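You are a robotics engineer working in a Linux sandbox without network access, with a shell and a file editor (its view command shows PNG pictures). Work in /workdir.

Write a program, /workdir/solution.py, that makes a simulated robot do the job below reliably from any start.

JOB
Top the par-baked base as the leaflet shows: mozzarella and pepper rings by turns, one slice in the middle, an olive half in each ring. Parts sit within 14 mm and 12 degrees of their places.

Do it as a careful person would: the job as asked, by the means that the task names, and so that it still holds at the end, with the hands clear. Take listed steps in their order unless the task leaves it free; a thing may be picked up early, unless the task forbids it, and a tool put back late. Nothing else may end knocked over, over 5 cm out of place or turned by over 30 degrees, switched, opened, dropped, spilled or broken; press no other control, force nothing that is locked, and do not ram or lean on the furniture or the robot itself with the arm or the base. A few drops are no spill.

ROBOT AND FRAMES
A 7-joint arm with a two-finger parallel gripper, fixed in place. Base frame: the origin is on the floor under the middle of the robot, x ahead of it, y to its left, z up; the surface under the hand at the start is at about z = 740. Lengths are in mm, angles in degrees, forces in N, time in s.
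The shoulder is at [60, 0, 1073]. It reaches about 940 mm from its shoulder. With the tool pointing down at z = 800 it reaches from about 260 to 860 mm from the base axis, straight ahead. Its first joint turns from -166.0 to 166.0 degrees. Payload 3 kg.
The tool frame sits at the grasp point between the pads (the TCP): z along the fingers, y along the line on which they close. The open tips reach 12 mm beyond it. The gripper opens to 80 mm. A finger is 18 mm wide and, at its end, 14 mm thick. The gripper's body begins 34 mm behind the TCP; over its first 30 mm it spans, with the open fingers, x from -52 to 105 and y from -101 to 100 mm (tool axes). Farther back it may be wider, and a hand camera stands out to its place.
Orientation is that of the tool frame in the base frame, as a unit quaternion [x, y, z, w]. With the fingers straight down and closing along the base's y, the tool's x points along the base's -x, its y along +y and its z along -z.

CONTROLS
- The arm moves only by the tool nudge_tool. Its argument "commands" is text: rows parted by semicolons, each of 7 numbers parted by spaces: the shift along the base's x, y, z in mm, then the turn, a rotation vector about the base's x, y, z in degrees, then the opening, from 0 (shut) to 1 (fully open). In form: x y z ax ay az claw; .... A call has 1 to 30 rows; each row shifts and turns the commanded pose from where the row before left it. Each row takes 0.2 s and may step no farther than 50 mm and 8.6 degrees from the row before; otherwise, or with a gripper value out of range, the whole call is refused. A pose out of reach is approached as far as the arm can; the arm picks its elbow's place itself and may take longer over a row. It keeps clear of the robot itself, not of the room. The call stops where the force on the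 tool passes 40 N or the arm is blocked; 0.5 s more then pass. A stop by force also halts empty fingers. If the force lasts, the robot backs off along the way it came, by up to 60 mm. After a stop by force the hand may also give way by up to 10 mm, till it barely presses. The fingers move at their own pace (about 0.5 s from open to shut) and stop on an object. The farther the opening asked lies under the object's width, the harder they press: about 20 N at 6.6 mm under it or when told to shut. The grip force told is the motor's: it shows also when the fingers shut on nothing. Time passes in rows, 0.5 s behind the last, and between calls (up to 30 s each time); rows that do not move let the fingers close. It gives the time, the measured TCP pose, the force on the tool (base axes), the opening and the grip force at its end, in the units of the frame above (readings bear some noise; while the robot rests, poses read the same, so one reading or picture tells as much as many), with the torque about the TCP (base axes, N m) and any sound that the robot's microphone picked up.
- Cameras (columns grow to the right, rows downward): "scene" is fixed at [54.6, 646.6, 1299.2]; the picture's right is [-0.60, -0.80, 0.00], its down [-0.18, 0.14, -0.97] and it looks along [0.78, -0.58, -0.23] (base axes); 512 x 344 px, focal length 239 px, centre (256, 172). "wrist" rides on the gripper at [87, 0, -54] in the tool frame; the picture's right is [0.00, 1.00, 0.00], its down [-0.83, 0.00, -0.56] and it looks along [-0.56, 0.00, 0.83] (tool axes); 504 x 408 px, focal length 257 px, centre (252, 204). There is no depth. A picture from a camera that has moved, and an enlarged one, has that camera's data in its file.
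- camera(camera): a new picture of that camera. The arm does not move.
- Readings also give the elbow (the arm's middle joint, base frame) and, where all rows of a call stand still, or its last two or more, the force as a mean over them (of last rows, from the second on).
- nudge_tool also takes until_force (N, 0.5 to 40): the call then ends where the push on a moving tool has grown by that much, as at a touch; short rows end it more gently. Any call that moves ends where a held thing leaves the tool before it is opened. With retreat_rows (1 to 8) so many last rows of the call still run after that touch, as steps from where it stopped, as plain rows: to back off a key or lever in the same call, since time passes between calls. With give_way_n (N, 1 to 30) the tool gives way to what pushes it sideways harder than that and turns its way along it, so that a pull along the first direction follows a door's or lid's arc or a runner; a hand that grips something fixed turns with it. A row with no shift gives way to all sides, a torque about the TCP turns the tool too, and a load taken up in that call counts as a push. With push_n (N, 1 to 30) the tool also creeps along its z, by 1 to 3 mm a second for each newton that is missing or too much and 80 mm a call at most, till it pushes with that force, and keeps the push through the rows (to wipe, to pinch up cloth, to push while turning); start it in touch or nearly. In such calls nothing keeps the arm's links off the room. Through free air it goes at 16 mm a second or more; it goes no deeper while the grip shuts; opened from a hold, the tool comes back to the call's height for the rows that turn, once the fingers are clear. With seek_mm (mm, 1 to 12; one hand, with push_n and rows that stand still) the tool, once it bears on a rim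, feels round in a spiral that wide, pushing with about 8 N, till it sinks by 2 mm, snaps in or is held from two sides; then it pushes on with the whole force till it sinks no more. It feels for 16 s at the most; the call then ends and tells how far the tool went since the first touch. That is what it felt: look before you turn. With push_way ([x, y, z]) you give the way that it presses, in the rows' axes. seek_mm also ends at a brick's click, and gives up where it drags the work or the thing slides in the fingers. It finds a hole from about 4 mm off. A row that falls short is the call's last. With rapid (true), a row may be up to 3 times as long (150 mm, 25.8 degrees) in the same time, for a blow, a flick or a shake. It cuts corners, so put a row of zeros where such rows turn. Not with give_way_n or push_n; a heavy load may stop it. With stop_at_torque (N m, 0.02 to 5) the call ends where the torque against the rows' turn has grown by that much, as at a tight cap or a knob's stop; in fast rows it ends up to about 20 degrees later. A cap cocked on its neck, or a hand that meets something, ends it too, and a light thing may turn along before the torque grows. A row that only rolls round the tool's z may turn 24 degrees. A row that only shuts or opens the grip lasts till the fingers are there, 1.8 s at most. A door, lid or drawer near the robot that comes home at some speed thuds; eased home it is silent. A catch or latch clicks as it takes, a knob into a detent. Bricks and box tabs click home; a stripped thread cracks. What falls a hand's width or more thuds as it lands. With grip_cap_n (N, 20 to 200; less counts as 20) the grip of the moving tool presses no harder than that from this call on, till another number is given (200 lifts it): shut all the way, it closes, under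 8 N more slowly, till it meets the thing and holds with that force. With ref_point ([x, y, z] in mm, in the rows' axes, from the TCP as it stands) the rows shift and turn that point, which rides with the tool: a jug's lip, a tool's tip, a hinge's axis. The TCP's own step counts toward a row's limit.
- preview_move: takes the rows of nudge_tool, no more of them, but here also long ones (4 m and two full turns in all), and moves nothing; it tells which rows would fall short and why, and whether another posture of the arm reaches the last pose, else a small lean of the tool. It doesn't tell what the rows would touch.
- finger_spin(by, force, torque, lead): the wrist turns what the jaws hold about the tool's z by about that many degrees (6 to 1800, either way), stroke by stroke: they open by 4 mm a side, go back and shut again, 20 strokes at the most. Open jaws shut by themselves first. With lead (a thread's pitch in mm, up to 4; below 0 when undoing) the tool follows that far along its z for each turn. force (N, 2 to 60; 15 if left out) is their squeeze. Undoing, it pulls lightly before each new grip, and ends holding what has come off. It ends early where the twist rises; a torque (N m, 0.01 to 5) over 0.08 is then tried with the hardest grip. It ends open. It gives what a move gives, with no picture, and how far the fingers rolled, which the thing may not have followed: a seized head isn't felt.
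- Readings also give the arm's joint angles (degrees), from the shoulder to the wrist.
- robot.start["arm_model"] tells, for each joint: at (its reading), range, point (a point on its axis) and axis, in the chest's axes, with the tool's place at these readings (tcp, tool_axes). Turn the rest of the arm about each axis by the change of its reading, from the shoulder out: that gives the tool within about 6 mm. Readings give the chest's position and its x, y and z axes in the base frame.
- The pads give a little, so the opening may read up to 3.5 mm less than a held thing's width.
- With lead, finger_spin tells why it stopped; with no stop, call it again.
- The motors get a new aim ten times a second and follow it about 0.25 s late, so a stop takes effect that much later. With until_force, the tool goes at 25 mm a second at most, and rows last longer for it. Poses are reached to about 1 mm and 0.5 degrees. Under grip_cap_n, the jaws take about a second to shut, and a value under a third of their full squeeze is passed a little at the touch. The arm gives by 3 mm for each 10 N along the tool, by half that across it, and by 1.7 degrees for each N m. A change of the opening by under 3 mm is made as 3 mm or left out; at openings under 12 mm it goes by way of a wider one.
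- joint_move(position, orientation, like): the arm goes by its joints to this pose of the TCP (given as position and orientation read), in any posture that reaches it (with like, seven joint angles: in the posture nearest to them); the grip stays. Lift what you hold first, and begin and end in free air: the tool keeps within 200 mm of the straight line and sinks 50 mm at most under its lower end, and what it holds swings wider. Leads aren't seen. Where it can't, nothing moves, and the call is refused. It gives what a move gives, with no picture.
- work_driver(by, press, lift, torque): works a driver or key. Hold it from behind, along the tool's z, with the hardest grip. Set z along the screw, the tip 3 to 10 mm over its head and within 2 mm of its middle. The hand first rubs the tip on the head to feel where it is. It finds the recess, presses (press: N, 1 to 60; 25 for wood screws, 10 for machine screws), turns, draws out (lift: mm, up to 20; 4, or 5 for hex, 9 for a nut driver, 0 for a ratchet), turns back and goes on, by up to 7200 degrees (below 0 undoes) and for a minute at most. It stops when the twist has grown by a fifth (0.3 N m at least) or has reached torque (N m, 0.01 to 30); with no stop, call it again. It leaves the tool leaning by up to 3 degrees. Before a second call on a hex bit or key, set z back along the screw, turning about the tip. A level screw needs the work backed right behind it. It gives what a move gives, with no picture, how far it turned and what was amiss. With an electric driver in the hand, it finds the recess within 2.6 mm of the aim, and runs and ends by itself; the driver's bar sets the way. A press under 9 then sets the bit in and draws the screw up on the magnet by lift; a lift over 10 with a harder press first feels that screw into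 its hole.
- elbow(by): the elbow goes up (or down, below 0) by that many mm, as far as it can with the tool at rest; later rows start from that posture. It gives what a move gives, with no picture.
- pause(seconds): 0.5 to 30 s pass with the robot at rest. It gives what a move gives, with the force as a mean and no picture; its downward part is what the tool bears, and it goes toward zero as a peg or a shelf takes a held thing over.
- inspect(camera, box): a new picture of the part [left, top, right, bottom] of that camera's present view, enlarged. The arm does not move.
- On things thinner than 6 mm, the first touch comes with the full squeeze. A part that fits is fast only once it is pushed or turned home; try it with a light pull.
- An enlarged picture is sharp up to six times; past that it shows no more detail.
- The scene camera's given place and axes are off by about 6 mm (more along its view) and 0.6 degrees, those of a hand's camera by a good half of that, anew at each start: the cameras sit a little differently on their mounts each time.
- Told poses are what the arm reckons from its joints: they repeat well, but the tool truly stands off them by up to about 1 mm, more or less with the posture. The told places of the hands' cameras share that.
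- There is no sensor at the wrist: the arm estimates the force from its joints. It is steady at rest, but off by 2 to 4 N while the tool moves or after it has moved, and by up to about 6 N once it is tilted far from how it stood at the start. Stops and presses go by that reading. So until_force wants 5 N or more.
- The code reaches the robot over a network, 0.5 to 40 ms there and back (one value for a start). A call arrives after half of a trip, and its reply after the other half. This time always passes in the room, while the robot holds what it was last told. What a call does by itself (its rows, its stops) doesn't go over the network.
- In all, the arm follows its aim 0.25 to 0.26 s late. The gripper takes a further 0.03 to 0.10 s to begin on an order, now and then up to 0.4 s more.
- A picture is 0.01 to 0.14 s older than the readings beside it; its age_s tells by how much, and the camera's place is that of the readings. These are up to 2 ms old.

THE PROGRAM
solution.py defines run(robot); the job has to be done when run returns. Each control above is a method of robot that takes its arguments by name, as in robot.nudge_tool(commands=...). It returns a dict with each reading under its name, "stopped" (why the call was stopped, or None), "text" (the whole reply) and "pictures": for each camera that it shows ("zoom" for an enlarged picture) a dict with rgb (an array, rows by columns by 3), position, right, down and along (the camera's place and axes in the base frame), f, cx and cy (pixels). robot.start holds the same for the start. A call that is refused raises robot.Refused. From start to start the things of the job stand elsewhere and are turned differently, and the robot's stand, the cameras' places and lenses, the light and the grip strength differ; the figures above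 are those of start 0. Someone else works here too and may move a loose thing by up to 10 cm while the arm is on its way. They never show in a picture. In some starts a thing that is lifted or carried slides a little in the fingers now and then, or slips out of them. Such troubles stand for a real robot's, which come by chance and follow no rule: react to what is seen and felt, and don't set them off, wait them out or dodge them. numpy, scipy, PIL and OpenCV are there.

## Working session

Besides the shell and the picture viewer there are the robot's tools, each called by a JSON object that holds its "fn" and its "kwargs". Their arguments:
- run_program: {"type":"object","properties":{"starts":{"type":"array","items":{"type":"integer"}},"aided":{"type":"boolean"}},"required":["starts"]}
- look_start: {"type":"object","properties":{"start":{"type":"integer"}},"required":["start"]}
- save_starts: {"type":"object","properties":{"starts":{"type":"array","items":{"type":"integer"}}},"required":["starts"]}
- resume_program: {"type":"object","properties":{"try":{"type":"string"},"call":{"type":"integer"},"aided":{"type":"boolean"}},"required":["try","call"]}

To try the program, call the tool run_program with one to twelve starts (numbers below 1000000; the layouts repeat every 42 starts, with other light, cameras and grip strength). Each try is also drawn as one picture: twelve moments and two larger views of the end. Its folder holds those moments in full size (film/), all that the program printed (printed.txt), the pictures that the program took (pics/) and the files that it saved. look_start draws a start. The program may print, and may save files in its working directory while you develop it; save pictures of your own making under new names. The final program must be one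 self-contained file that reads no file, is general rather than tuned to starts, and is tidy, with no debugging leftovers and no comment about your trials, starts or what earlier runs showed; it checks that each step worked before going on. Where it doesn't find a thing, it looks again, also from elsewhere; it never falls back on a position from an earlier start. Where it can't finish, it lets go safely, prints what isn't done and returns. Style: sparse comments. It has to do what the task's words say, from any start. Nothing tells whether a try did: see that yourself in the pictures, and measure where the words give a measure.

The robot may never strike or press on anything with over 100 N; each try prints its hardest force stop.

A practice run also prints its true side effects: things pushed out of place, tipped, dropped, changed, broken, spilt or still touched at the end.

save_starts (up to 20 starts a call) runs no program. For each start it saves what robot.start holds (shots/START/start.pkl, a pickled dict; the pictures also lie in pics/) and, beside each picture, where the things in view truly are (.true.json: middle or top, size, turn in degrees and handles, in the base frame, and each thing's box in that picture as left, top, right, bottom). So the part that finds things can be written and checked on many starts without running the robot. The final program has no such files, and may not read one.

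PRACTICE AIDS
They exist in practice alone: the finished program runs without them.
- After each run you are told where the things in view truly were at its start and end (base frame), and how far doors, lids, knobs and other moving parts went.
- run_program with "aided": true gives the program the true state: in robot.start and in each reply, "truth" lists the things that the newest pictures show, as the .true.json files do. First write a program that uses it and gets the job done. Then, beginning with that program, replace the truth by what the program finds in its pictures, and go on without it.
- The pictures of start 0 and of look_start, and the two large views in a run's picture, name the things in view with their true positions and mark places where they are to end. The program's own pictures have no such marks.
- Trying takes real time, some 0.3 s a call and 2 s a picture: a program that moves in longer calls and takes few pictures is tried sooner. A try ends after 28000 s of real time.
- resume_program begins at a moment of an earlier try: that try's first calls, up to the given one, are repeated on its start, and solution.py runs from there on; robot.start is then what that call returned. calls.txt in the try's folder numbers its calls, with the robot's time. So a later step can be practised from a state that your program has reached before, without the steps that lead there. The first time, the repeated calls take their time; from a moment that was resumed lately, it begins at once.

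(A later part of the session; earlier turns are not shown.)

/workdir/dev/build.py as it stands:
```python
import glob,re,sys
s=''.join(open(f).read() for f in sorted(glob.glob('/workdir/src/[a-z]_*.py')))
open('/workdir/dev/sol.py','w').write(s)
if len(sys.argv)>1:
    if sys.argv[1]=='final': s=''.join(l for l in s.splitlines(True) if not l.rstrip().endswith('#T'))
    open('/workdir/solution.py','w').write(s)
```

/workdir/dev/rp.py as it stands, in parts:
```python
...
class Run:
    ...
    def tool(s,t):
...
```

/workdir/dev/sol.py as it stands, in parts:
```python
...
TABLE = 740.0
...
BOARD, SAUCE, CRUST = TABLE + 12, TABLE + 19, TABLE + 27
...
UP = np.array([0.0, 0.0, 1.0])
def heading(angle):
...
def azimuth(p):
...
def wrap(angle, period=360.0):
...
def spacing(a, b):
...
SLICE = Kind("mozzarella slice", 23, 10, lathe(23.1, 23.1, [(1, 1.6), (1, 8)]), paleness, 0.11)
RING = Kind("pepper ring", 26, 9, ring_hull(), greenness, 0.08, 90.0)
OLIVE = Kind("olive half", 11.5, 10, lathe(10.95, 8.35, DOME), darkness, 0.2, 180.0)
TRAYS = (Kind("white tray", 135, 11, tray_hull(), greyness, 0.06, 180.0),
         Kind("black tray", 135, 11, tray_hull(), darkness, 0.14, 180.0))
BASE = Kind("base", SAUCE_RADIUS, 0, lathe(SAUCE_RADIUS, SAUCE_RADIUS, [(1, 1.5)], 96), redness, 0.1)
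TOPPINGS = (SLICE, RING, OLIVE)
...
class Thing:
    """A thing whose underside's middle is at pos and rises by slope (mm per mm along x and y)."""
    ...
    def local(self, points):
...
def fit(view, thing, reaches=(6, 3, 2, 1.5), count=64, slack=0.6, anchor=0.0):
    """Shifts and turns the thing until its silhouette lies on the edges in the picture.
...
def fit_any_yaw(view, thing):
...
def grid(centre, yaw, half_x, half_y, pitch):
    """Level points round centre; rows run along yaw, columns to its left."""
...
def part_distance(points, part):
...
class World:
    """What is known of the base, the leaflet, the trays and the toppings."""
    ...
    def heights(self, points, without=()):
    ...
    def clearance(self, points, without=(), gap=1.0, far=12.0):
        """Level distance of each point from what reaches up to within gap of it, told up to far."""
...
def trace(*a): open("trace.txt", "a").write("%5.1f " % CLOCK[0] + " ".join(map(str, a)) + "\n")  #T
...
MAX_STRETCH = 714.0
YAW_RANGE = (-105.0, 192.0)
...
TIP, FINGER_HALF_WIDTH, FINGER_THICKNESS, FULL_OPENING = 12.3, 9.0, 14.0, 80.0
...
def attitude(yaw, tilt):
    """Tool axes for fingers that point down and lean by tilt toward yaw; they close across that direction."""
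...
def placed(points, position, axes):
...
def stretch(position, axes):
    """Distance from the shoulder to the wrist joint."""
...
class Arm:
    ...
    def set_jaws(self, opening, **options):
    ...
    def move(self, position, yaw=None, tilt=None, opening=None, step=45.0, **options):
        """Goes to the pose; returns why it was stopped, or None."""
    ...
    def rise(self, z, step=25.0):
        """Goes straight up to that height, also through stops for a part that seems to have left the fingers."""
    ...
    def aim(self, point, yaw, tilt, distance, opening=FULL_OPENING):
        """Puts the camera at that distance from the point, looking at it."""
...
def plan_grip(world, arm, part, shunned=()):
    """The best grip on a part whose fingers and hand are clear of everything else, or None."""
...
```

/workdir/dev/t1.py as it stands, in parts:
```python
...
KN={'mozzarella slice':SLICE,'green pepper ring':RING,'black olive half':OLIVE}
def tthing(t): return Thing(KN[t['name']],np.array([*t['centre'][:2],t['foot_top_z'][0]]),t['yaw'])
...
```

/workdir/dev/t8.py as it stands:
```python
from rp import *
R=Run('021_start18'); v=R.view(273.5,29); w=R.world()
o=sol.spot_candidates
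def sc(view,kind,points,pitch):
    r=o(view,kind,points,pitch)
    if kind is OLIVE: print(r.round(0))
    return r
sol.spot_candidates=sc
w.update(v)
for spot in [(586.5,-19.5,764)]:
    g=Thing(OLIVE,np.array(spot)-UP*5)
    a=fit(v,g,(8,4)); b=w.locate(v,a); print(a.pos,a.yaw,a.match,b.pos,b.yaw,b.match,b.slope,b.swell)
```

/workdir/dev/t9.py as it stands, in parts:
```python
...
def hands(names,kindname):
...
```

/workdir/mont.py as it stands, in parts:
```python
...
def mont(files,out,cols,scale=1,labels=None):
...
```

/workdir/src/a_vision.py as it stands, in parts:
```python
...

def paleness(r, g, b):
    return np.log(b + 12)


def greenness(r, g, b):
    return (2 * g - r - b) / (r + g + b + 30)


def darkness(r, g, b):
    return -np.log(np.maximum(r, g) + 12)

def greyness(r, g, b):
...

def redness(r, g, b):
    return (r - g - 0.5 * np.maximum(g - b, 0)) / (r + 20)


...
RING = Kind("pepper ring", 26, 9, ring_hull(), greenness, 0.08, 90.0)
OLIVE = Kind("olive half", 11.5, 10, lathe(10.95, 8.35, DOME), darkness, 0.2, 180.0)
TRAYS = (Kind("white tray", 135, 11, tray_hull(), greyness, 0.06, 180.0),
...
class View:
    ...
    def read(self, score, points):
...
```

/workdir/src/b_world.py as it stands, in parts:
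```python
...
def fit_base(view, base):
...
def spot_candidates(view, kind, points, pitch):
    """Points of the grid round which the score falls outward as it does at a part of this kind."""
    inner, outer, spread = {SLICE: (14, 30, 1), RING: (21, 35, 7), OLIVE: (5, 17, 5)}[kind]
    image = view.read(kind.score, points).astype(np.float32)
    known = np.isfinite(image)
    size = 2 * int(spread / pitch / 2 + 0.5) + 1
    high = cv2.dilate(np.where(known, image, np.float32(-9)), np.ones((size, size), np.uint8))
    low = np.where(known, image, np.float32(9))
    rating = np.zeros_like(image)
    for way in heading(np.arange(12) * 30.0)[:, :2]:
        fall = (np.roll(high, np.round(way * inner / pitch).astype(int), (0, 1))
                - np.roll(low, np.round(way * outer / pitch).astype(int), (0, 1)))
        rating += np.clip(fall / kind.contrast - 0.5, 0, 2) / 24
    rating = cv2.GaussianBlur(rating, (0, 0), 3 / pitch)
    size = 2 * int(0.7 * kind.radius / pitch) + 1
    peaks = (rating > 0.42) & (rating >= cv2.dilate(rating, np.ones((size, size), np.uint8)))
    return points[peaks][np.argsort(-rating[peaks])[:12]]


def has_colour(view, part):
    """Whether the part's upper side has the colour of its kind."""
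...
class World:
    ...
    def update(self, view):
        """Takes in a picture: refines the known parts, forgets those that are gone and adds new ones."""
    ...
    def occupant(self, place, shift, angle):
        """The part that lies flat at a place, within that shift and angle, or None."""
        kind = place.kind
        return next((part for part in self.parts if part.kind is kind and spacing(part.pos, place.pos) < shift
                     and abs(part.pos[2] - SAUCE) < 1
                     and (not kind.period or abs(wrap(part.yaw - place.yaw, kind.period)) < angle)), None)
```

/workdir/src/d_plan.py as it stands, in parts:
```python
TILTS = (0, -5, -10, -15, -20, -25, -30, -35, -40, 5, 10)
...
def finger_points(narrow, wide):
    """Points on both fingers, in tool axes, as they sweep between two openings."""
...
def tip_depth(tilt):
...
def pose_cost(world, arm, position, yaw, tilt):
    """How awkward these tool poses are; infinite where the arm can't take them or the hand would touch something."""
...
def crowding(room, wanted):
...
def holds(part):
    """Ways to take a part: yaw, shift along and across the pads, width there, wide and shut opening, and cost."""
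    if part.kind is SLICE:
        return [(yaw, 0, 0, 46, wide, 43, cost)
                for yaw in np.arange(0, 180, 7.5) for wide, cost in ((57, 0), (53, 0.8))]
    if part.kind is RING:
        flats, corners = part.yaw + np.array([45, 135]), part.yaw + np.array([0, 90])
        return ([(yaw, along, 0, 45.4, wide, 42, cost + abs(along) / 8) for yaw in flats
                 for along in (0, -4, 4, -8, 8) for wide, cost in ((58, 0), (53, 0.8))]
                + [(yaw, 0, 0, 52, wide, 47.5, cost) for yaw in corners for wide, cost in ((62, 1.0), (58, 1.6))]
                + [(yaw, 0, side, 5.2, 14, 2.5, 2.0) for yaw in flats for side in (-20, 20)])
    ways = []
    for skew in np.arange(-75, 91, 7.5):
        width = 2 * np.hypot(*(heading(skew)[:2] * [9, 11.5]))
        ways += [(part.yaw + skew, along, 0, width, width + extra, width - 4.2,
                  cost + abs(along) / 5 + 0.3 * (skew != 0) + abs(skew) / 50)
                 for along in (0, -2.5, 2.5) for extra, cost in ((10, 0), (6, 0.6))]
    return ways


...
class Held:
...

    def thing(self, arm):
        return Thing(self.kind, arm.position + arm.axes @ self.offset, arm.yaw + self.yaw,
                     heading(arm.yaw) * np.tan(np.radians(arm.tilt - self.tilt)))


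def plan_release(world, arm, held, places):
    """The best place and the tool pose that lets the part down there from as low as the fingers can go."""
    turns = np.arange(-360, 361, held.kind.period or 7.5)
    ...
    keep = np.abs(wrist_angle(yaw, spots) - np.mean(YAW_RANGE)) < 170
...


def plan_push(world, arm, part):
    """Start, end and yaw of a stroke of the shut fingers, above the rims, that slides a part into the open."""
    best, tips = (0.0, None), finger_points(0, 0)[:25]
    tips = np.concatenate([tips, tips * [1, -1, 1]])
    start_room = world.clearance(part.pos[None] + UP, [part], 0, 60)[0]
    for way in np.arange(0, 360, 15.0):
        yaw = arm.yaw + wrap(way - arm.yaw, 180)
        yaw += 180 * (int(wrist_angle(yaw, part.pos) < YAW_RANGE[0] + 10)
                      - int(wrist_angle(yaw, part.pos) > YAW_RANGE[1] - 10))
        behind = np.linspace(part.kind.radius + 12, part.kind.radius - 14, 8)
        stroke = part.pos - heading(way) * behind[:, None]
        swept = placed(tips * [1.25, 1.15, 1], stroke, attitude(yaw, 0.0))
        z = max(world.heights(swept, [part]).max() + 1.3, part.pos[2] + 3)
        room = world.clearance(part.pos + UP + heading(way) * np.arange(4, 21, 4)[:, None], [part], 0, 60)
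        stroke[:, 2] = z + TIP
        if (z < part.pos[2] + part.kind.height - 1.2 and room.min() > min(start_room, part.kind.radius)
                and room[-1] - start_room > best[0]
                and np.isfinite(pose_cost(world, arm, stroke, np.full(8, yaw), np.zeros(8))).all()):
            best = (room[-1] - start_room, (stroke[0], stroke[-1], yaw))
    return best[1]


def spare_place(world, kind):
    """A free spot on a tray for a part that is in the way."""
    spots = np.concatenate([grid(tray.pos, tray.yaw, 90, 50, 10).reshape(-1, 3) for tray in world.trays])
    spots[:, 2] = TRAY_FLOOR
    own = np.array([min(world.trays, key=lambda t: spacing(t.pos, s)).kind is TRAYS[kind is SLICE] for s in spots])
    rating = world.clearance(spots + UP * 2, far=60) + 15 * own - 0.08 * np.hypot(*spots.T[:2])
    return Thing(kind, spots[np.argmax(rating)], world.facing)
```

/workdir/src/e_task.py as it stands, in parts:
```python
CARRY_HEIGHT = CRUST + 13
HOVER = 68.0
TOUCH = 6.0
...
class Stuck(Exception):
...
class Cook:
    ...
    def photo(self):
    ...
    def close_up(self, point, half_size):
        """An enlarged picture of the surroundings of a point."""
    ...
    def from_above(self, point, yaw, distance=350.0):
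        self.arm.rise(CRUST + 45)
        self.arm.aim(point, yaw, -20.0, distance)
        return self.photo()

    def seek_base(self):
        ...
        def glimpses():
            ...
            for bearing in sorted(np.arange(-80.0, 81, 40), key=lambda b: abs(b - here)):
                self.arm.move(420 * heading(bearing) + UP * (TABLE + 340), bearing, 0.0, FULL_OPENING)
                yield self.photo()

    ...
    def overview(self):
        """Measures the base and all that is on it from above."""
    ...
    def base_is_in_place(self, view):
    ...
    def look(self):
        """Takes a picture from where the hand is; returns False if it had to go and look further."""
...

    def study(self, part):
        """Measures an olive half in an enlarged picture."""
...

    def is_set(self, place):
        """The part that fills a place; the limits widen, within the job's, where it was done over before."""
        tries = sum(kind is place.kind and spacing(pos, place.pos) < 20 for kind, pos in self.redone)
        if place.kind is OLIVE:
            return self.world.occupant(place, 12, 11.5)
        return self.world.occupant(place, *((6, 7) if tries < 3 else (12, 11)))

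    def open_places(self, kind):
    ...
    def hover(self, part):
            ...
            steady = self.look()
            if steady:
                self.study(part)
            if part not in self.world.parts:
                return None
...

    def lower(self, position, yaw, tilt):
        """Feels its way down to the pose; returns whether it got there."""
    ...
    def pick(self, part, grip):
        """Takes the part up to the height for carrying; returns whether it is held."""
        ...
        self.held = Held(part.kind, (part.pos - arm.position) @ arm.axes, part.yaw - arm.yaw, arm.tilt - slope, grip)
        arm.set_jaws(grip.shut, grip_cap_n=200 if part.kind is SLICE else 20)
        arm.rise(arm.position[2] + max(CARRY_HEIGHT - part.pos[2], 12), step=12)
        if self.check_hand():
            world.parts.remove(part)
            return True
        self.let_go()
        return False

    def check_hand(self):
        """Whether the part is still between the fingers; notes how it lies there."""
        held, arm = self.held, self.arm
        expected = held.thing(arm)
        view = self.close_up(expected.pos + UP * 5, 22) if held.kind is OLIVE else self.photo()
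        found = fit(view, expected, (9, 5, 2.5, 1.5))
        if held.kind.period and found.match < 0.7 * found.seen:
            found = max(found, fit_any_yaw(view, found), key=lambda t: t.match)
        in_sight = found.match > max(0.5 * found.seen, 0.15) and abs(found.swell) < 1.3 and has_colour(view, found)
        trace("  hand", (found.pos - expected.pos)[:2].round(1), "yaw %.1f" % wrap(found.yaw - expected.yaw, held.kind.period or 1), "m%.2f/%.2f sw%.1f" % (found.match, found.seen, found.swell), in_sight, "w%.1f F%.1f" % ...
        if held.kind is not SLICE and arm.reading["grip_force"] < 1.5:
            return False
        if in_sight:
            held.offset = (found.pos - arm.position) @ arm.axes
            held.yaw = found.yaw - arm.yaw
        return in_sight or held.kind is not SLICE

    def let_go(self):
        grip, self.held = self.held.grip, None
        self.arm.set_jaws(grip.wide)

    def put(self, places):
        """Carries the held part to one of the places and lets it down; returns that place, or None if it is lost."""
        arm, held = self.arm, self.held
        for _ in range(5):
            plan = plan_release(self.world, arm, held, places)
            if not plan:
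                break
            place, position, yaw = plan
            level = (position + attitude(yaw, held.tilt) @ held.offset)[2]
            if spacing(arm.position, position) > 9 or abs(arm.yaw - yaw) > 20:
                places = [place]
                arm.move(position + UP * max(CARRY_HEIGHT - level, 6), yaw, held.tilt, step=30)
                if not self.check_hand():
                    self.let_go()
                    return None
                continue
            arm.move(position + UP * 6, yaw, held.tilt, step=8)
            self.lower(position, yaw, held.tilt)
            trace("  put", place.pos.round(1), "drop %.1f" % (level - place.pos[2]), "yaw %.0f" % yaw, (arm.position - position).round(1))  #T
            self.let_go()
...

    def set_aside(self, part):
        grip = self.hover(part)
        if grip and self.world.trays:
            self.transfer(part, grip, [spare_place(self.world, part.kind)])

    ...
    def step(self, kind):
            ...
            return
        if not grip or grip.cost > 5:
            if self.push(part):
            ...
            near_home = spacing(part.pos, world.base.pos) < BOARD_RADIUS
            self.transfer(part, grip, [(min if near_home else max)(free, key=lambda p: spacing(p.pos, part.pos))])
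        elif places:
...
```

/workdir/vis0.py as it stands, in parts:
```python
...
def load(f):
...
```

View /tmp/m.png

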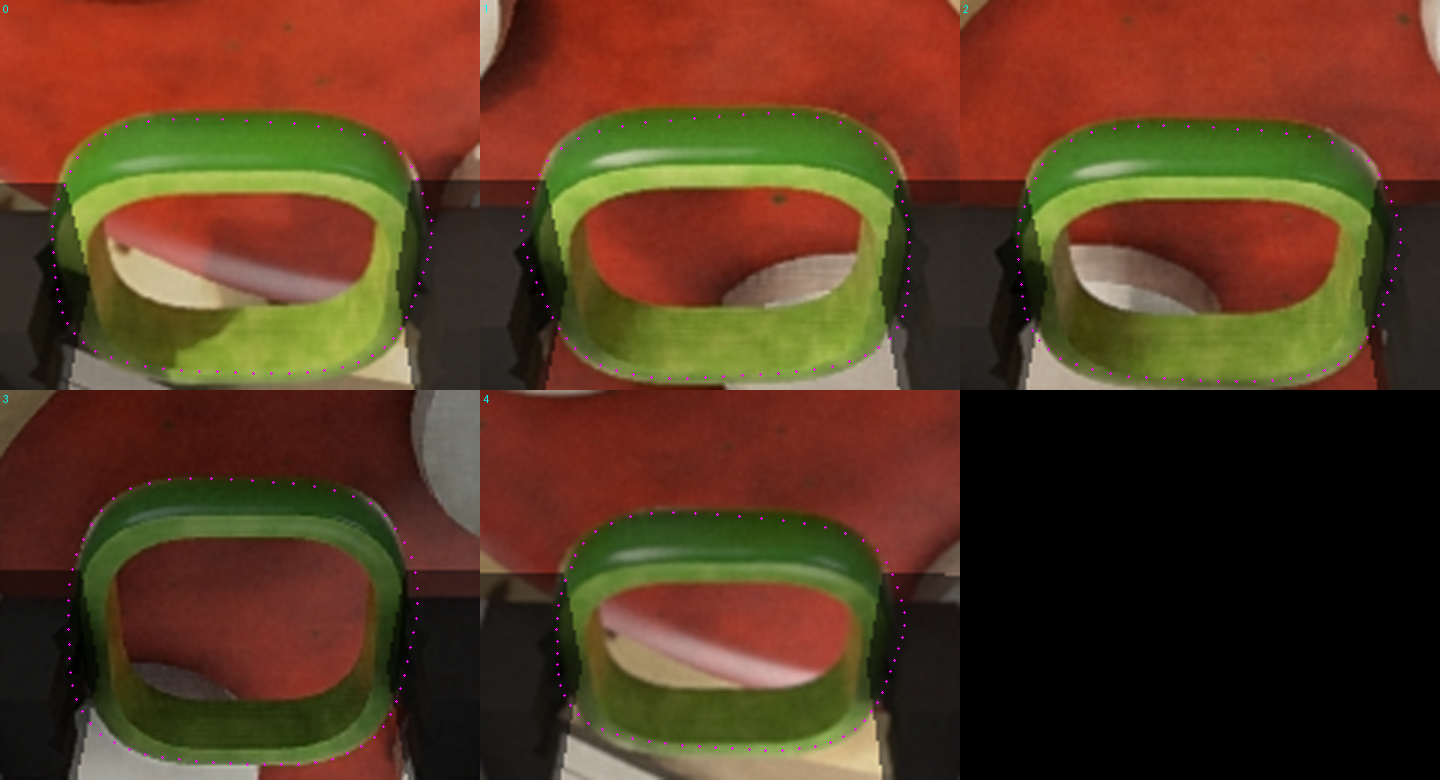

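```bash
cd /workdir/src; python3 - <<'E'
s=open('a_vision.py').read()
s=s.replace('''def paleness(r, g, b):
    return np.log(b + 12)


''','')
s=s.replace('''def redness(r, g, b):''','''def paleness(r, g, b):
    return np.log(b + 12) + 1.5 * greyness(r, g, b)


def blackness(r, g, b):
    high = np.maximum(r, g)
    return darkness(r, g, b) - 1.2 * (high - np.minimum(np.minimum(r, g), b)) / (high + 20)


def redness(r, g, b):''')
s=s.replace("DOME), darkness, 0.2, 180.0)","DOME), blackness, 0.2, 180.0)")
open('a_vision.py','w').write(s)
s=open('d_plan.py').read()
s=s.replace('''                + [(yaw, 0, 0, 52, wide, 47.5, cost) for yaw in corners for wide, cost in ((62, 1.0), (58, 1.6))]
                + [(yaw, 0, side, 5.2, 14, 2.5, 2.0) for yaw in flats for side in (-20, 20)])''','''                + [(yaw, 0, 0, 52, wide, 47.5, cost) for yaw in corners for wide, cost in ((62, 2.0), (58, 2.6))])''')
open('d_plan.py','w').write(s)
E
cd ../dev; python3 build.py; cat t7.py; python3 t6.py 2>&1 | cut -c1-260; python3 t8.py | tail -14
```

```text
from t3 import *
import pickle,time
L=pickle.load(open('layouts.pkl','rb'))
class FA: yaw=0.
for s in range(42):
    T=L[s]; b=[t for t in T if 'base' in t['name']]; trs=[t for t in T if 'tray' in t['name']]
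    if not b: continue
    b=b[0]; ang=b['yaw']+90; B=Thing(BASE,np.array(b['centre'])); W=World(B,ang,B.pos*[1,1,0]+UP*TABLE+170*heading(ang))
    W.trays=[Thing(TRAYS[0],np.array([*t['centre'][:2],740.]),t['yaw']+90) for t in trs]
    W.parts=[tthing(t) for t in T if t['name'] in KN]; FA.yaw=ang; out='%d(%d)'%(s,len(trs)); t0=time.time()
    for k in TOPPINGS:
        for p in [p for p in W.parts if p.kind is k]:
            g=plan_grip(W,FA,p)
            if not g: out+=' %s:NONE(push %s)'%(k.name[0],plan_push(W,FA,p) is not None)
            elif g.cost>2: out+=' %s:c%.1f/t%d/w%d/y%d'%(k.name[0],g.cost,g.tilt,g.wide,wrap(g.yaw-p.yaw,180) if k is OLIVE else g.yaw-azimuth(p.pos))
        W.parts=[p for p in W.parts if p.kind is not k]
    print(out,'%.1fs'%(time.time()-t0))
start21 [0 F oli 54.4 dz1.6 m0.66] 13 max 1.7 9.0s
_start4 13 max 2.5 8.5s
_start6 [6 miss pep m0.69 c1] 13 max 1.3 9.1s
_start1 13 max 1.9 9.5s
start12 [6 F pep 3.9 dz0.0 m0.86] [10 F oli 377.3 dz8.2 m0.61] 14 max 377.3 9.4s
start13 13 max 2.1 5.9s
start14 13 max 2.1 7.9s
start15 [6 miss pep m0.64 c1] 13 max 2.3 9.7s
start18 [6 F oli 3.6 dz0.0 m0.77] 13 max 2.4 5.3s
start20 13 max 1.6 5.4s
start24 13 max 1.6 6.7s
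start33 [0 F moz 3.7 dz0.0 m0.78] [0 F moz 3.7 dz0.0 m0.61] 13 max 3.0 6.1s
start37 13 max 1.6 5.4s
start41 [6 F pep 3.7 dz0.0 m0.83] 13 max 1.8 6.4s
_start9 13 max 2.5 4.7s
[[ 586.  -21.  764.]
 [ 652.  -69.  764.]
 [ 732.  -24.  764.]
 [ 640.  -91.  764.]
 [ 662. -107.  764.]
 [ 714.  -16.  764.]
 [ 663.   44.  764.]
 [ 637.  163.  749.]
 [ 594.    7.  764.]
 [ 596.  -47.  764.]
 [ 646.  -33.  764.]
 [ 682.  -14.  764.]]
[584.90022653 -21.76690597 759.        ] 65.30739101888058 0.625 [585.67830168 -25.05894345 768.919     ] 92.08498074504318 1.0 [0. 0. 0.] -0.7890913877253519
```

```bash
cd /workdir/dev; python3 t7.py 2>&1 | awk 'NF>2' | cut -c1-200
```

```text
0(2) o:c3.6/t0/w27/y-60 0.5s
1(2) p:NONE(push False) p:NONE(push False) o:c2.8/t0/w24/y7 0.5s
2(2) o:c2.6/t0/w32/y67 0.4s
4(2) p:c6.0/t-30/w53/y126 o:c2.1/t0/w31/y60 0.4s
5(1) m:c2.4/t-35/w57/y178 m:c2.2/t-35/w57/y176 p:NONE(push False) 0.4s
6(2) p:c3.7/t-25/w53/y169 0.4s
10(1) m:c2.3/t-35/w57/y179 m:c2.0/t-30/w57/y177 0.3s
13(2) p:c2.6/t-30/w53/y129 0.4s
14(2) o:c7.2/t-30/w24/y22 0.6s
15(2) p:c2.3/t-30/w58/y156 p:c3.3/t5/w53/y10 o:c2.9/t0/w30/y-45 0.5s
16(1) o:c9.1/t-30/w26/y-45 0.4s
18(2) p:NONE(push False) o:NONE(push True) 0.6s
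20(2) o:c6.0/t-20/w32/y-75 0.5s
21(2) m:c2.1/t-35/w57/y172 m:c2.1/t-30/w57/y185 0.4s
36(2) o:c2.0/t0/w29/y-37 0.4s
37(2) o:c2.7/t0/w32/y75 0.4s
41(2) m:c2.0/t-30/w57/y179 m:c2.1/t-30/w57/y185 o:c3.5/t0/w28/y-67 o:c3.5/t0/w24/y0 0.5s
```

```bash
cd /workdir/dev; cat > lay.py <<'E'
from t3 import *
import pickle
L=pickle.load(open('layouts.pkl','rb'))
class FA: yaw=0.
def world(s):
    T=L[s]; b=[t for t in T if 'base' in t['name']][0]; trs=[t for t in T if 'tray' in t['name']]
    ang=b['yaw']+90; B=Thing(BASE,np.array(b['centre'])); W=World(B,ang,B.pos*[1,1,0]+UP*TABLE+170*heading(ang))
    W.trays=[Thing(TRAYS['black' in t['name']],np.array([*t['centre'][:2],740.]),t['yaw']+90) for t in trs]
    W.parts=[tthing(t) for t in T if t['name'] in KN]; FA.yaw=ang
    return W
def plot(W,c,half=190,marks=()):
    P=grid(c,0.,half,half,1.0); H=W.heights(P); im=np.clip((H-738)*7,0,255).astype(np.uint8)[::-1,::-1]
    im=np.ascontiguousarray(np.stack([im]*3,-1))
    for p,col in marks: cv2.circle(im,(int(half-(p[1]-c[1])),int(half-(p[0]-c[0]))),1,col,-1)
    return im
if __name__=='__main__':
    from mont import mont
    ims=[]
    for s in (1,5,18,4,6,15):
        W=world(s); t=[t for t in W.trays if t.kind is TRAYS[0]][0]; m=[]
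        for p in W.parts:
            if p.kind is RING:
                g=plan_grip(W,FA,p)
                if not g or g.cost>3: print(s,p.pos,round(p.yaw),'local',t.local(p.pos).round(0),round(wrap(p.yaw-t.yaw,90)),'r',round(np.hypot(*p.pos[:2])),g and round(g.cost,1)); m.append((p.pos,(255,0,0)))
        ims.append(plot(W,t.pos,marks=m))
    mont(ims,'/tmp/m.png',3,1.1,[1,5,18,4,6,15])
E
python3 lay.py
```

```text
1 [ 352. -759.  744.] 138 local [104.  55.   4.] 5 r 837 None
1 [ 262. -836.  744.] 75 local [ 99. -64.   4.] 32 r 876 None
5 [633. 531. 744.] -112 local [92. 62.  4.] 24 r 826 None
18 [ 784. -340.  744.] -134 local [107. -57.   4.] 40 r 855 None
4 [ 811. -243.  744.] -25 local [ 93. -57.   4.] -27 r 847 6.0
6 [786. 386. 744.] -119 local [99. 52.  4.] 14 r 876 3.7
15 [ 780. -333.  744.] -148 local [101. -49.   4.] 33 r 848 3.3
```

View /tmp/m.png

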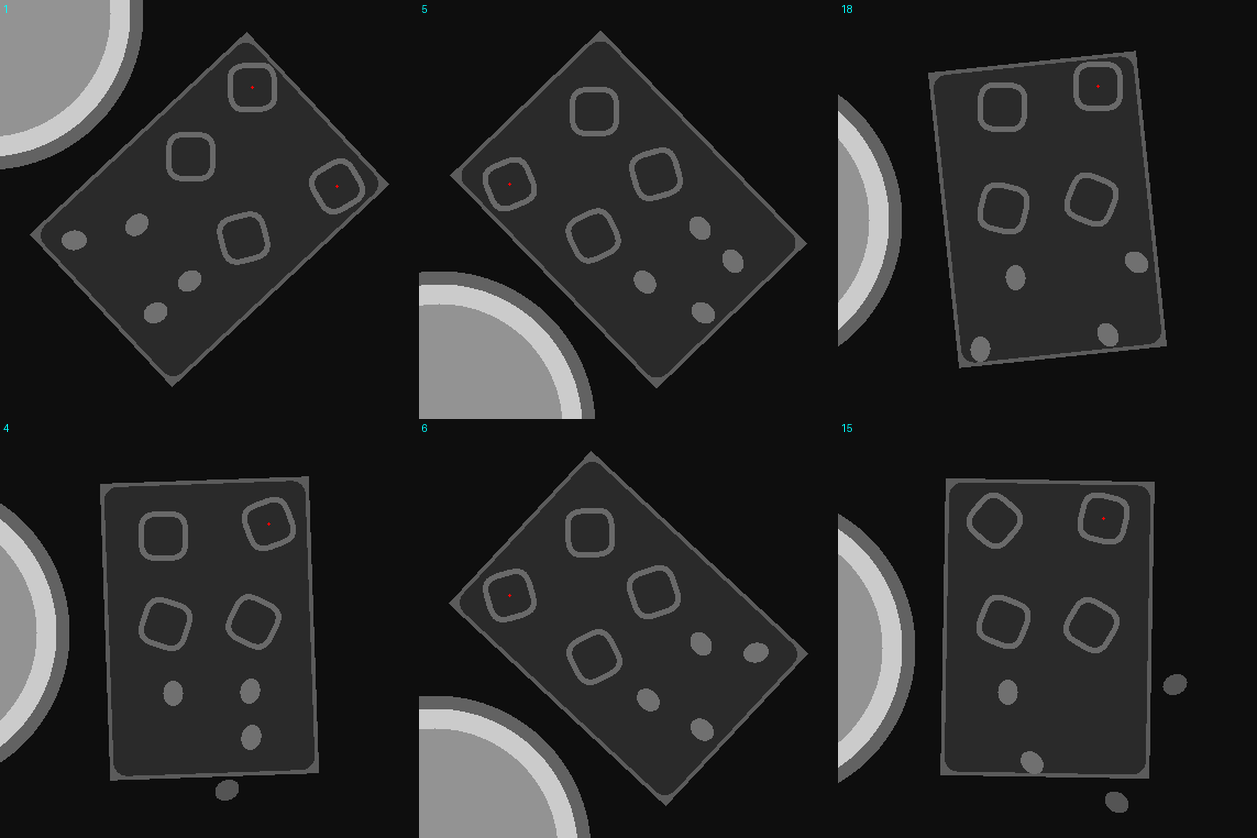

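```bash
cd /workdir/src; python3 - <<'E'
s=open('d_plan.py').read()
a=s.index('def plan_push'); b=s.index('def spare_place')
s=s[:a]+'''def plan_push(world, arm, part):
    """Start, end, yaw and tilt of a stroke of the shut fingers that slides a part into the open, or None.

    A ring is dragged from inside, other parts are pushed from behind.
    """
    kind, best = part.kind, (0.0, None)
    travel = np.linspace(0, 36, 8) if kind is RING else np.linspace(-12, 14, 8) - kind.radius
    fingers = finger_points(0, 0) - UP * TIP
    for way in np.arange(0, 360, 15.0):
        room = world.clearance(part.pos + UP + heading(way) * np.linspace(0, 2 * kind.radius + 8, 7)[:, None],
                               [part], 0, 60)[:5]
        if room[1:].min() <= min(room[0], kind.radius):
            continue
        yaws = part.yaw + np.arange(0, 360, 15.0) if kind is RING else way + np.array([0, 180])
        middle = azimuth(part.pos) + np.mean(YAW_RANGE)
        for yaw, tilt in itertools.product(middle + wrap(yaws - middle), (0, -10, -20, -30, -35)):
            axes = attitude(yaw, tilt)
            tips = part.pos + heading(way) * travel[:, None]
            position = tips - TIP * axes[:, 2]
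            rating = room[-1] - room[0] - 0.2 * abs(tilt)
            if rating <= best[0] or stretch(position + UP * 8, axes).max() > MAX_STRETCH:
                continue
            swept = placed(fingers * [1.2, 1.1, 1], tips, axes)
            lift = max(np.max(world.heights(swept, [part]) - swept[..., 2]) + 1.3, part.pos[2] + 3 - swept[..., 2].min())
            swept, position = swept + UP * lift, position + UP * lift
            if (swept[..., 2].min() < part.pos[2] + kind.height - 1.2
                    and np.all((part_distance(swept[0], part) > 0.3) | (swept[0, :, 2] > part.pos[2] + kind.height + 1))):
                rating -= pose_cost(world, arm, position, np.full(8, yaw), np.full(8, tilt)).max()
                best = max(best, (rating, (position[0], position[-1], yaw, tilt)), key=lambda b: b[0])
    return best[1]


'''+s[b:]
s=s.replace("def spare_place(world, kind):","def spare_place(world, kind, yaw):").replace("spots[np.argmax(rating)], world.facing)","spots[np.argmax(rating)], yaw)")
s=s.replace('''    def thing(self, arm):
''','''    def is_square(self):
        """Whether the pads lie on its flat sides, so that its yaw can be trusted."""
        return not self.kind.period or abs(wrap(self.yaw - 45 * (self.kind is RING), self.kind.period)) < 20

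    def thing(self, arm):
''')
open('d_plan.py','w').write(s)
E
cd ../dev; python3 build.py; cat > t12.py <<'E'
from lay import *
import time
for s in range(42):
    try: W=world(s)
    except IndexError: continue
    for k in TOPPINGS:
        for p in [p for p in W.parts if p.kind is k]:
            g=plan_grip(W,FA,p)
            if not g or g.cost>3.2:
                t0=time.time(); r=plan_push(W,FA,p); dt=time.time()-t0
                if r:
                    d=r[1]-r[0]; q=replace(p,pos=p.pos+d/np.linalg.norm(d)*(28 if k is RING else 14)); W.parts[W.parts.index(p)]=q; g2=plan_grip(W,FA,q); W.parts[W.parts.index(q)]=p
                print(s,k.name,g and round(g.cost,1),r and ('z%.1f way%d yaw%d rel%d tilt%d'%(r[0][2]-tip_depth(r[3]),azimuth(d),r[2],wrap(r[2]-p.yaw-45,90),r[3]),g2 and round(g2.cost,1)),'%.1fs'%dt)
        W.parts=[p for p in W.parts if p.kind is not k]
E
python3 t12.py
```

```text
0 olive half 3.6 ('z752.3 way90 yaw-90 rel-14 tilt0', np.float64(1.4)) 0.0s
1 pepper ring None ('z747.9 way-164 yaw93 rel0 tilt-30', np.float64(1.3)) 0.1s
1 pepper ring None None 0.1s
4 pepper ring 6.0 ('z747.0 way120 yaw19 rel0 tilt0', np.float64(0.1)) 0.1s
5 pepper ring None ('z747.6 way-75 yaw202 rel0 tilt-20', np.float64(0.1)) 0.2s
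6 pepper ring 3.7 ('z747.6 way-90 yaw196 rel0 tilt-20', np.float64(1.1)) 0.1s
14 olive half 7.2 ('z752.3 way-59 yaw-59 rel-27 tilt0', np.float64(1.1)) 0.0s
15 pepper ring 3.3 ('z747.0 way135 yaw-13 rel0 tilt0', np.float64(0.1)) 0.1s
16 olive half 9.1 ('z752.3 way30 yaw30 rel7 tilt0', np.float64(1.5)) 0.0s
18 pepper ring None None 0.2s
18 olive half None ('z752.3 way-30 yaw-30 rel18 tilt0', np.float64(5.8)) 0.0s
20 olive half 6.0 ('z752.3 way0 yaw0 rel-33 tilt0', np.float64(1.7)) 0.0s
41 olive half 3.5 ('z752.3 way75 yaw75 rel-11 tilt0', np.float64(0.9)) 0.0s
41 olive half 3.5 ('z752.3 way30 yaw30 rel37 tilt0', np.float64(0.7)) 0.0s
```

```bash
cd /workdir/dev; cat > t13.py <<'E'
from lay import *
for s,xy in ((18,(784,-340)),(1,(262,-836))):
    W=world(s); p=min(W.parts,key=lambda p:spacing(p.pos,np.array(xy))); az=azimuth(p.pos); print(s,az,p.yaw)
    F=finger_points(0,0)-UP*TIP
    for yaw in az+43.5+np.sort(wrap(p.yaw+np.arange(0,360,15.)-az-43.5)):
        o=''
        for tilt in (10,0,-10,-20,-30,-35,-40):
            ax=attitude(yaw,tilt); sw=placed(F*[1.2,1.1,1],p.pos[None],ax)[0]; lift=747-sw[:,2].min(); sw=sw+UP*lift; pos=p.pos-TIP*ax[:,2]+UP*lift
            o+=' | %3.0f %4.1f %3.1f'%(stretch(pos+UP*8,ax),part_distance(sw[sw[:,2]<754],p).min(),pose_cost(W,FA,pos[None],np.array([yaw]),np.array([tilt]))[0])
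        if abs(wrap(yaw-p.yaw-45,90))<20: print('%4.0f %3.0f'%(yaw-az,wrap(yaw-p.yaw-45,90)),o)
E
python3 t13.py
```

```text
18 -23.445098185394595 -134.0
 -81 -15  | 713 -0.3 1.3 | 719 -0.1 inf | 727 -0.3 inf | 737 -0.5 inf | 749 -0.5 inf | 756 -0.5 inf | 763 -0.4 inf
 -66   0  | 704  1.2 0.8 | 719  1.5 inf | 736  1.2 inf | 755  1.1 inf | 776  1.0 inf | 787  1.1 inf | 798  1.2 inf
 -51  15  | 697 -0.3 inf | 719 -0.1 inf | 743 -0.3 inf | 771 -0.5 inf | 799 -0.5 inf | 814 -0.5 inf | 828 -0.4 inf
   9 -15  | 686 -0.3 0.1 | 719 -0.1 inf | 755 -0.3 inf | 795 -0.5 inf | 835 -0.5 inf | 855 -0.5 inf | 875 -0.4 inf
  24   0  | 688  1.2 0.0 | 719  1.5 inf | 752  1.2 inf | 788  1.1 inf | 826  1.0 inf | 844  1.1 inf | 863  1.2 inf
  39  15  | 693 -0.3 0.1 | 719 -0.1 inf | 747 -0.3 inf | 778 -0.5 inf | 810 -0.5 inf | 826 -0.5 inf | 842 -0.4 inf
  99 -15  | 727 -0.3 inf | 719 -0.1 inf | 713 -0.3 1.1 | 709 -0.5 1.0 | 709 -0.5 inf | 710 -0.5 inf | 711 -0.4 inf
 114   0  | 736  1.2 inf | 719  1.5 inf | 704  1.2 inf | 693  1.1 inf | 684  1.0 inf | 681  1.1 inf | 679  1.2 inf
 129  15  | 743 -0.3 inf | 719 -0.1 inf | 697 -0.3 inf | 678 -0.5 inf | 664 -0.5 inf | 658 -0.5 inf | 654 -0.4 inf
 189 -15  | 755 -0.3 inf | 719 -0.1 inf | 686 -0.3 0.8 | 658 -0.5 0.8 | 638 -0.5 0.8 | 630 -0.5 0.8 | 625 -0.4 0.8
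 204   0  | 752  1.2 inf | 719  1.5 inf | 688  1.2 inf | 663  1.1 inf | 644  1.0 inf | 636  1.1 inf | 631  1.2 inf
 219  15  | 747 -0.3 inf | 719 -0.1 inf | 693 -0.3 inf | 672 -0.5 inf | 656 -0.5 inf | 649 -0.5 inf | 644 -0.4 inf
1 -72.59915872196144 75.0
 -92 -15  | 778 -0.3 inf | 778 -0.1 inf | 780 -0.3 inf | 784 -0.5 inf | 790 -0.5 inf | 794 -0.5 inf | 799 -0.4 inf
 -77   0  | 769  1.2 inf | 778  1.5 inf | 789  1.2 inf | 803  1.1 inf | 818  1.0 inf | 826  1.1 inf | 834  1.2 inf
 -62  15  | 761 -0.3 inf | 778 -0.1 inf | 798 -0.3 inf | 820 -0.5 inf | 844 -0.5 inf | 856 -0.5 inf | 868 -0.4 inf
  -2 -15  | 744 -0.3 inf | 778 -0.1 inf | 816 -0.3 inf | 856 -0.5 inf | 897 -0.5 inf | 917 -0.5 inf | 938 -0.4 inf
  13   0  | 746  1.2 inf | 778  1.5 inf | 814  1.2 inf | 853  1.1 inf | 892  1.0 inf | 912  1.1 inf | 932  1.2 inf
  28  15  | 749 -0.3 inf | 778 -0.1 inf | 810 -0.3 inf | 845 -0.5 inf | 881 -0.5 inf | 898 -0.5 inf | 916 -0.4 inf
  88 -15  | 780 -0.3 inf | 778 -0.1 inf | 778 -0.3 inf | 781 -0.5 inf | 785 -0.5 inf | 788 -0.5 inf | 792 -0.4 inf
 103  -0  | 789  1.2 inf | 778  1.5 inf | 769  1.2 inf | 763  1.1 inf | 759  1.0 inf | 758  1.1 inf | 758  1.2 inf
 118  15  | 798 -0.3 inf | 778 -0.1 inf | 761 -0.3 inf | 746 -0.5 inf | 735 -0.5 inf | 731 -0.5 inf | 728 -0.4 inf
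 178 -15  | 816 -0.3 inf | 778 -0.1 inf | 744 -0.3 inf | 716 -0.5 inf | 695 -0.5 0.8 | 687 -0.5 0.8 | 682 -0.4 inf
 193  -0  | 814  1.2 inf | 778  1.5 inf | 746  1.2 inf | 718  1.1 inf | 697  1.0 inf | 690  1.1 inf | 684  1.2 inf
 208  15  | 810 -0.3 inf | 778 -0.1 inf | 749 -0.3 inf | 725 -0.5 inf | 706 -0.5 inf | 698 -0.5 inf | 692 -0.4 inf
```

```bash
cd /workdir/src; python3 - <<'E'
s=open('d_plan.py').read()
a=s.index('def plan_push'); b=s.index('def spare_place')
s=s[:a]+'''def plan_push(world, arm, part):
    """Start, end, yaw and tilt of a stroke of the shut fingers that slides a part into the open, or None.

    A ring is dragged from inside, other parts are pushed from behind.
    """
    kind, best = part.kind, (-10.0, None)
    top = part.pos[2] + kind.height
    travel = np.linspace(0, 36, 8) if kind is RING else np.linspace(-12, 14, 8) - kind.radius
    fingers = (finger_points(0, 0) - UP * TIP) * [1.2, 1.1, 1]
    middle = azimuth(part.pos) + np.mean(YAW_RANGE)
    for way in np.arange(0, 360, 15.0):
        ahead = part.pos + UP + heading(way) * np.linspace(0, kind.radius + 8, 5)[:, None]
        room = world.clearance(ahead, [part], 0, 60)
        if room[1:].min() <= min(room[0], kind.radius) or room[-1] < room[0] + 2:
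            continue
        tips = part.pos + heading(way) * travel[:, None]
        yaws = (part.yaw + np.add.outer([45, 135, 225, 315], [0, -5, 5, -10, 10]).ravel() if kind is RING
                else way + np.array([0, 180]))
        for tilt, yaw in itertools.product(TILTS, middle + wrap(yaws - middle)):
            axes = attitude(yaw, tilt)
            position, rating = tips - TIP * axes[:, 2], room[-1] - room[0] - 0.2 * abs(tilt)
            if rating <= best[0] or stretch(position + UP * 8, axes).max() > MAX_STRETCH:
                continue
            swept = placed(fingers, tips, axes)
            lift = UP * np.max(np.maximum(world.heights(swept, [part]) + 1.3, part.pos[2] + 3) - swept[..., 2])
            swept, position = swept + lift, position + lift
            if swept[..., 2].min() < top - 1.2:
                gap = part_distance(swept[0, swept[0, :, 2] < top + 1], part).min()
                rating -= (8 * max(1 - gap, 0) + 99 * (gap < -0.2)
                           + pose_cost(world, arm, position, np.full(8, yaw), np.full(8, tilt)).max())
                best = max(best, (rating, (position[0], position[-1], yaw, tilt)), key=lambda b: b[0])
    return best[1]


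'''+s[b:]
open('d_plan.py','w').write(s)

s=open('b_world.py').read()
s=s.replace('''                     and abs(part.pos[2] - SAUCE) < 1
''','''                     and abs(part.pos[2] - SAUCE) < 1 and np.isfinite(part.doubt)
''')
s=s.replace("[np.argsort(-rating[peaks])[:12]]","[np.argsort(-rating[peaks])[:16]]")
open('b_world.py','w').write(s)

s=open('e_task.py').read()
a=s.index('    def study('); b=s.index('    def is_set(')
s=s[:a]+s[b:]
s=s.replace('''        if place.kind is OLIVE:
            return self.world.occupant(place, 12, 11.5)
        return self.world.occupant(place, *((6, 7) if tries < 3 else (12, 11)))
''','''        return self.world.occupant(place, *((9, 9.5) if tries < 3 else (12.5, 11.5)))
''')
s=s.replace('''            if steady:
                self.study(part)
''','')
s=s.replace('''        self.arm.aim(point, yaw, -20.0, distance)
''','''        self.arm.aim(point, yaw, -20.0, distance, None if self.held else FULL_OPENING)
''')
s=s.replace("bearing, 0.0, FULL_OPENING)\n                yield","bearing, 0.0)\n                yield")
a=s.index('    def check_hand('); b=s.index('    def set_aside(')
s=s[:a]+'''    def check_hand(self):
        """Whether the part is still between the fingers; notes how it lies there."""
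        held, arm = self.held, self.arm
        expected = held.thing(arm)
        view = self.close_up(expected.pos + UP * 5, 22) if held.kind is OLIVE else self.photo()
        found = max((fit(view, expected, reaches) for reaches in ((4, 2.5, 1.5), (9, 5, 2.5, 1.5))),
                    key=lambda t: t.match)
        if held.kind is OLIVE and found.match < 0.7 * found.seen:
            found = max(found, fit_any_yaw(view, found), key=lambda t: t.match)
        offset = (found.pos - arm.position) @ arm.axes
        in_sight = (found.match > max(0.5 * found.seen, 0.15) and abs(found.swell) < 1.5 and abs(offset[1]) < 5
                    and has_colour(view, found))
        trace("  hand", offset.round(1), "yaw %.1f" % wrap(found.yaw - arm.yaw - 45 * (held.kind is RING), held.kind.period or 1), "m%.2f/%.2f sw%.1f" % (found.match, found.seen, found.swell), in_sight, ((view.picture["position"] - arm.position) @ arm.axes).round(1), "w%.1f F%.1f" % (arm.reading["opening"], arm.reading["grip_force"]))  #T
        if in_sight:
            held.offset = offset * [1, 0, 1]
            held.yaw = found.yaw - arm.yaw
        if held.kind is RING and held.is_square():
            held.yaw = 45.0
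        if held.kind is SLICE:
            return in_sight or arm.reading["grip_force"] > 0.4
        return arm.reading["grip_force"] > 1.5

    def let_go(self):
        grip, self.held = self.held.grip, None
        self.arm.set_jaws(grip.wide)

    def put(self, place):
        """Carries the held part to the place and lets it down; returns where it went, or None if it is lost.

        A part that is held askew goes to a tray instead, to be taken anew.
        """
        arm, held, world = self.arm, self.held, self.world
        for _ in range(6):
            on_base = place.pos[2] == SAUCE
            plan = plan_release(world, arm, held, place)
            if on_base and world.trays and not (plan and held.is_square()):
                place = spare_place(world, held.kind, arm.yaw + held.yaw)
                continue
            if not plan:
                break
            position, yaw = plan
            level = (position + attitude(yaw, held.tilt) @ held.offset)[2]
            if spacing(arm.position, position) > 9 or abs(arm.yaw - yaw) > 20:
                arm.move(position + UP * max(CARRY_HEIGHT - level, 6), yaw, held.tilt, step=30)
                if not self.check_hand():
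                    self.let_go()
                    return None
                if on_base and not self.base_is_in_place(self.photo()):
                    trace("base seems moved in put")  #T
                    before = world.base.pos
                    self.overview()
                    place = replace(place, pos=place.pos + world.base.pos - before)
                continue
            arm.move(position + UP * 6, yaw, held.tilt, step=8)
            self.lower(position, yaw, held.tilt)
            trace("  put", place.pos.round(1), "drop %.1f" % (level - place.pos[2]), "yaw %.0f" % yaw, (arm.position - position).round(1))  #T
            self.let_go()
            return place
        raise Stuck(f"there is no room to put down a {held.kind.name}")

    def transfer(self, part, grip, place):
        """Moves a part to a place and looks at the outcome."""
        arm, world = self.arm, self.world
        source = part.pos
        if not self.pick(part, grip):
            arm.rise(CRUST + 60)
            self.look()
            return
        place = self.put(place)
        arm.rise(arm.position[2] + 12, step=8)
        arm.move(arm.position - arm.axes[:, 2] * (HOVER - 12) + UP * 0.3 * abs(arm.tilt))
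        if place:
            self.redone.append((place.kind, place.pos))
            world.parts.append(replace(place))
        self.look()
        for p in world.parts: place and p.kind is place.kind and spacing(p.pos, place.pos) < 30 and trace("  ->", (p.pos - place.pos).round(1), "yaw %.1f m%.2f" % (wrap(p.yaw - place.yaw, p.kind.period or 1), p.match))  #T
        if not place:
            trace("  LOST")  #T
            world.update(self.from_above((source + arm.position) / 2 * [1, 1, 0] + UP * SAUCE, world.facing, 290))

    def push(self, part):
        """Slides a part that is too hemmed in for the fingers; returns whether there was a way."""
        arm = self.arm
        stroke = plan_push(self.world, arm, part)
        trace("push", part.kind.name, part.pos.round(1), stroke and (stroke[0].round(1), stroke[1].round(1), "%.0f/%.0f" % stroke[2:]))  #T
        if not stroke:
            return False
        start, end, yaw, tilt = stroke
        arm.move(start + UP * 55, yaw, tilt, 0.0)
        part.doubt = np.inf
        before = part.pos
        if not self.look() or not np.isfinite(part.doubt) or spacing(part.pos, before) > 4:
            return True
        start, end = start + (part.pos - before), end + (part.pos - before)
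        arm.move(start + UP * 14, yaw, tilt, step=20)
        if self.lower(start, yaw, tilt):
            arm.move(end, yaw, tilt, step=3, until_force=2 * TOUCH)
            arm.move(arm.position + (start - end) * 2.5 / spacing(start, end), yaw, tilt)
        arm.rise(arm.position[2] + 14, step=8)
        arm.rise(arm.position[2] + HOVER - 14)
        arm.set_jaws(FULL_OPENING)
        self.look()
        return True

'''+s[b:]
s=s.replace("self.transfer(part, grip, [spare_place(self.world, part.kind)])","self.transfer(part, grip, spare_place(self.world, part.kind, part.yaw))")
s=s.replace("[(min if near_home else max)(free, key=lambda p: spacing(p.pos, part.pos))])","(min if near_home else max)(free, key=lambda p: spacing(p.pos, part.pos)))")
s=s.replace("if not grip or grip.cost > 5:","if not grip or grip.cost > 3.2:")
s=s.replace('''        arm.set_jaws(grip.shut, grip_cap_n=200 if part.kind is SLICE else 20)
''','''        arm.set_jaws(grip.shut, grip_cap_n=200 if part.kind is SLICE else 20)
        for _ in range(3):
            trace("  shut w%.1f F%.1f" % (arm.reading["opening"], arm.reading["grip_force"]))  #T
            if arm.reading["grip_force"] > 0.5:
                break
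            arm.set_jaws(grip.shut)
''')
open('e_task.py','w').write(s)

s=open('d_plan.py').read()
a=s.index('def plan_release'); b=s.index('def plan_push')
s=s[:a]+'''def plan_release(world, arm, held, place):
    """The tool's position and yaw that let the part down at the place from as low as the fingers can go, or None."""
    turns = np.arange(-180, 180, held.kind.period or 7.5)
    middle = azimuth(place.pos) + np.mean(YAW_RANGE)
    yaw, drop = np.array([*itertools.product(middle + wrap(place.yaw - held.yaw + turns - middle),
                                             np.arange(2.5, 19, 1.5))]).T
    tilt = np.full(len(yaw), held.tilt)
    axes = attitude(yaw, tilt)
    position = place.pos + UP * drop[:, None] - axes @ held.offset
    fingers = placed(finger_points(held.grip.shut, held.grip.wide + 2), position, axes)
    cost = (0.4 * drop + crowding(world.clearance(fingers, gap=2.0).min(axis=1), 4.0)
            + pose_cost(world, arm, position, yaw, tilt))
    best = np.argmin(cost)
    return (position[best], yaw[best]) if np.isfinite(cost[best]) else None


'''+s[b:]
s=s.replace("cost + abs(along) / 5 + 0.3 * (skew != 0) + abs(skew) / 50)","cost + abs(along) / 5 + 0.3 * (skew != 0) + abs(skew) / 60 + 0.5 * (abs(skew) > 16))")
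open('d_plan.py','w').write(s)
E
cd ../dev; python3 build.py dev; python3 t12.py; cat > t14.py <<'E'
from t9 import *
for n in names:
    R=Run(n); w=R.world(); o=[]
    for k in ('slice','ring'):
        for _,t,wd,F,cur,l in hands([n],k):
            v=R.view(t,wd); p,ax=R.tool(t)
            if spacing(p,R.base)<100:
                b=fit_base(v,w.base); o.append('%.2f/%.2f d%.0f'%(b.match,b.seen,spacing(b.pos,R.base)))
    print(n,o)
E
python3 t14.py
```

```text
0 olive half 3.9 ('z752.3 way90 yaw-90 rel-14 tilt0', np.float64(1.7)) 0.0s
1 pepper ring None ('z747.8 way-164 yaw93 rel0 tilt-25', np.float64(1.3)) 0.3s
1 pepper ring None ('z747.8 way75 yaw114 rel-5 tilt-25', np.float64(1.7)) 0.2s
4 pepper ring 6.0 ('z747.0 way120 yaw14 rel-5 tilt0', np.float64(0.1)) 0.2s
5 pepper ring None ('z747.0 way-75 yaw28 rel5 tilt0', np.float64(0.1)) 0.2s
6 pepper ring 3.7 ('z747.5 way-90 yaw196 rel0 tilt-15', np.float64(1.1)) 0.2s
14 olive half 7.6 ('z752.3 way-59 yaw-59 rel-27 tilt0', np.float64(1.4)) 0.0s
15 pepper ring 3.3 ('z747.0 way135 yaw-8 rel5 tilt0', np.float64(0.1)) 0.2s
15 olive half 3.3 ('z752.3 way0 yaw0 rel0 tilt0', np.float64(1.4)) 0.0s
16 olive half 9.5 ('z752.3 way30 yaw30 rel7 tilt0', np.float64(1.5)) 0.0s
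18 pepper ring None ('z747.2 way150 yaw0 rel0 tilt5', np.float64(0.0)) 0.7s
18 olive half None ('z752.3 way-30 yaw-30 rel18 tilt0', np.float64(6.2)) 0.0s
20 olive half 6.2 ('z752.3 way0 yaw0 rel-33 tilt0', np.float64(2.0)) 0.0s
41 olive half 3.7 ('z752.3 way75 yaw75 rel-11 tilt0', np.float64(0.9)) 0.0s
41 olive half 3.5 ('z752.3 way30 yaw30 rel37 tilt0', np.float64(0.7)) 0.0s
021_start18 ['0.62/0.62 d2', '0.23/0.31 d2', '0.34/0.34 d1', '0.21/0.29 d2', '0.67/0.68 d1', '0.31/0.32 d1', '0.31/0.34 d1', '0.33/0.35 d1', '0.40/0.48 d1', '0.33/0.36 d1', '0.33/0.35 d1', '0.30/0.34 d1', '0.39/0.47 d1']
021_start14 ['0.69/0.70 d1', '0.20/0.27 d3', '0.31/0.32 d1', '0.53/0.56 d1', '0.20/0.28 d3', '0.31/0.33 d1', '0.41/0.47 d1', '0.30/0.32 d1', '0.39/0.49 d2']
021_start16 ['0.23/0.31 d2', '0.76/0.76 d2', '0.39/0.40 d1', '0.30/0.36 d1', '0.33/0.39 d1', '0.31/0.32 d2', '0.44/0.51 d1', '0.27/0.34 d2', '0.40/0.40 d1', '0.35/0.36 d1', '0.39/0.40 d1']
021_start20 ['0.69/0.69 d2', '0.23/0.31 d2', '0.49/0.55 d0', '0.74/0.78 d1', '0.24/0.33 d1', '0.38/0.39 d2', '0.46/0.53 d1', '0.30/0.36 d2', '0.41/0.43 d0', '0.48/0.48 d1', '0.41/0.44 d1']
```

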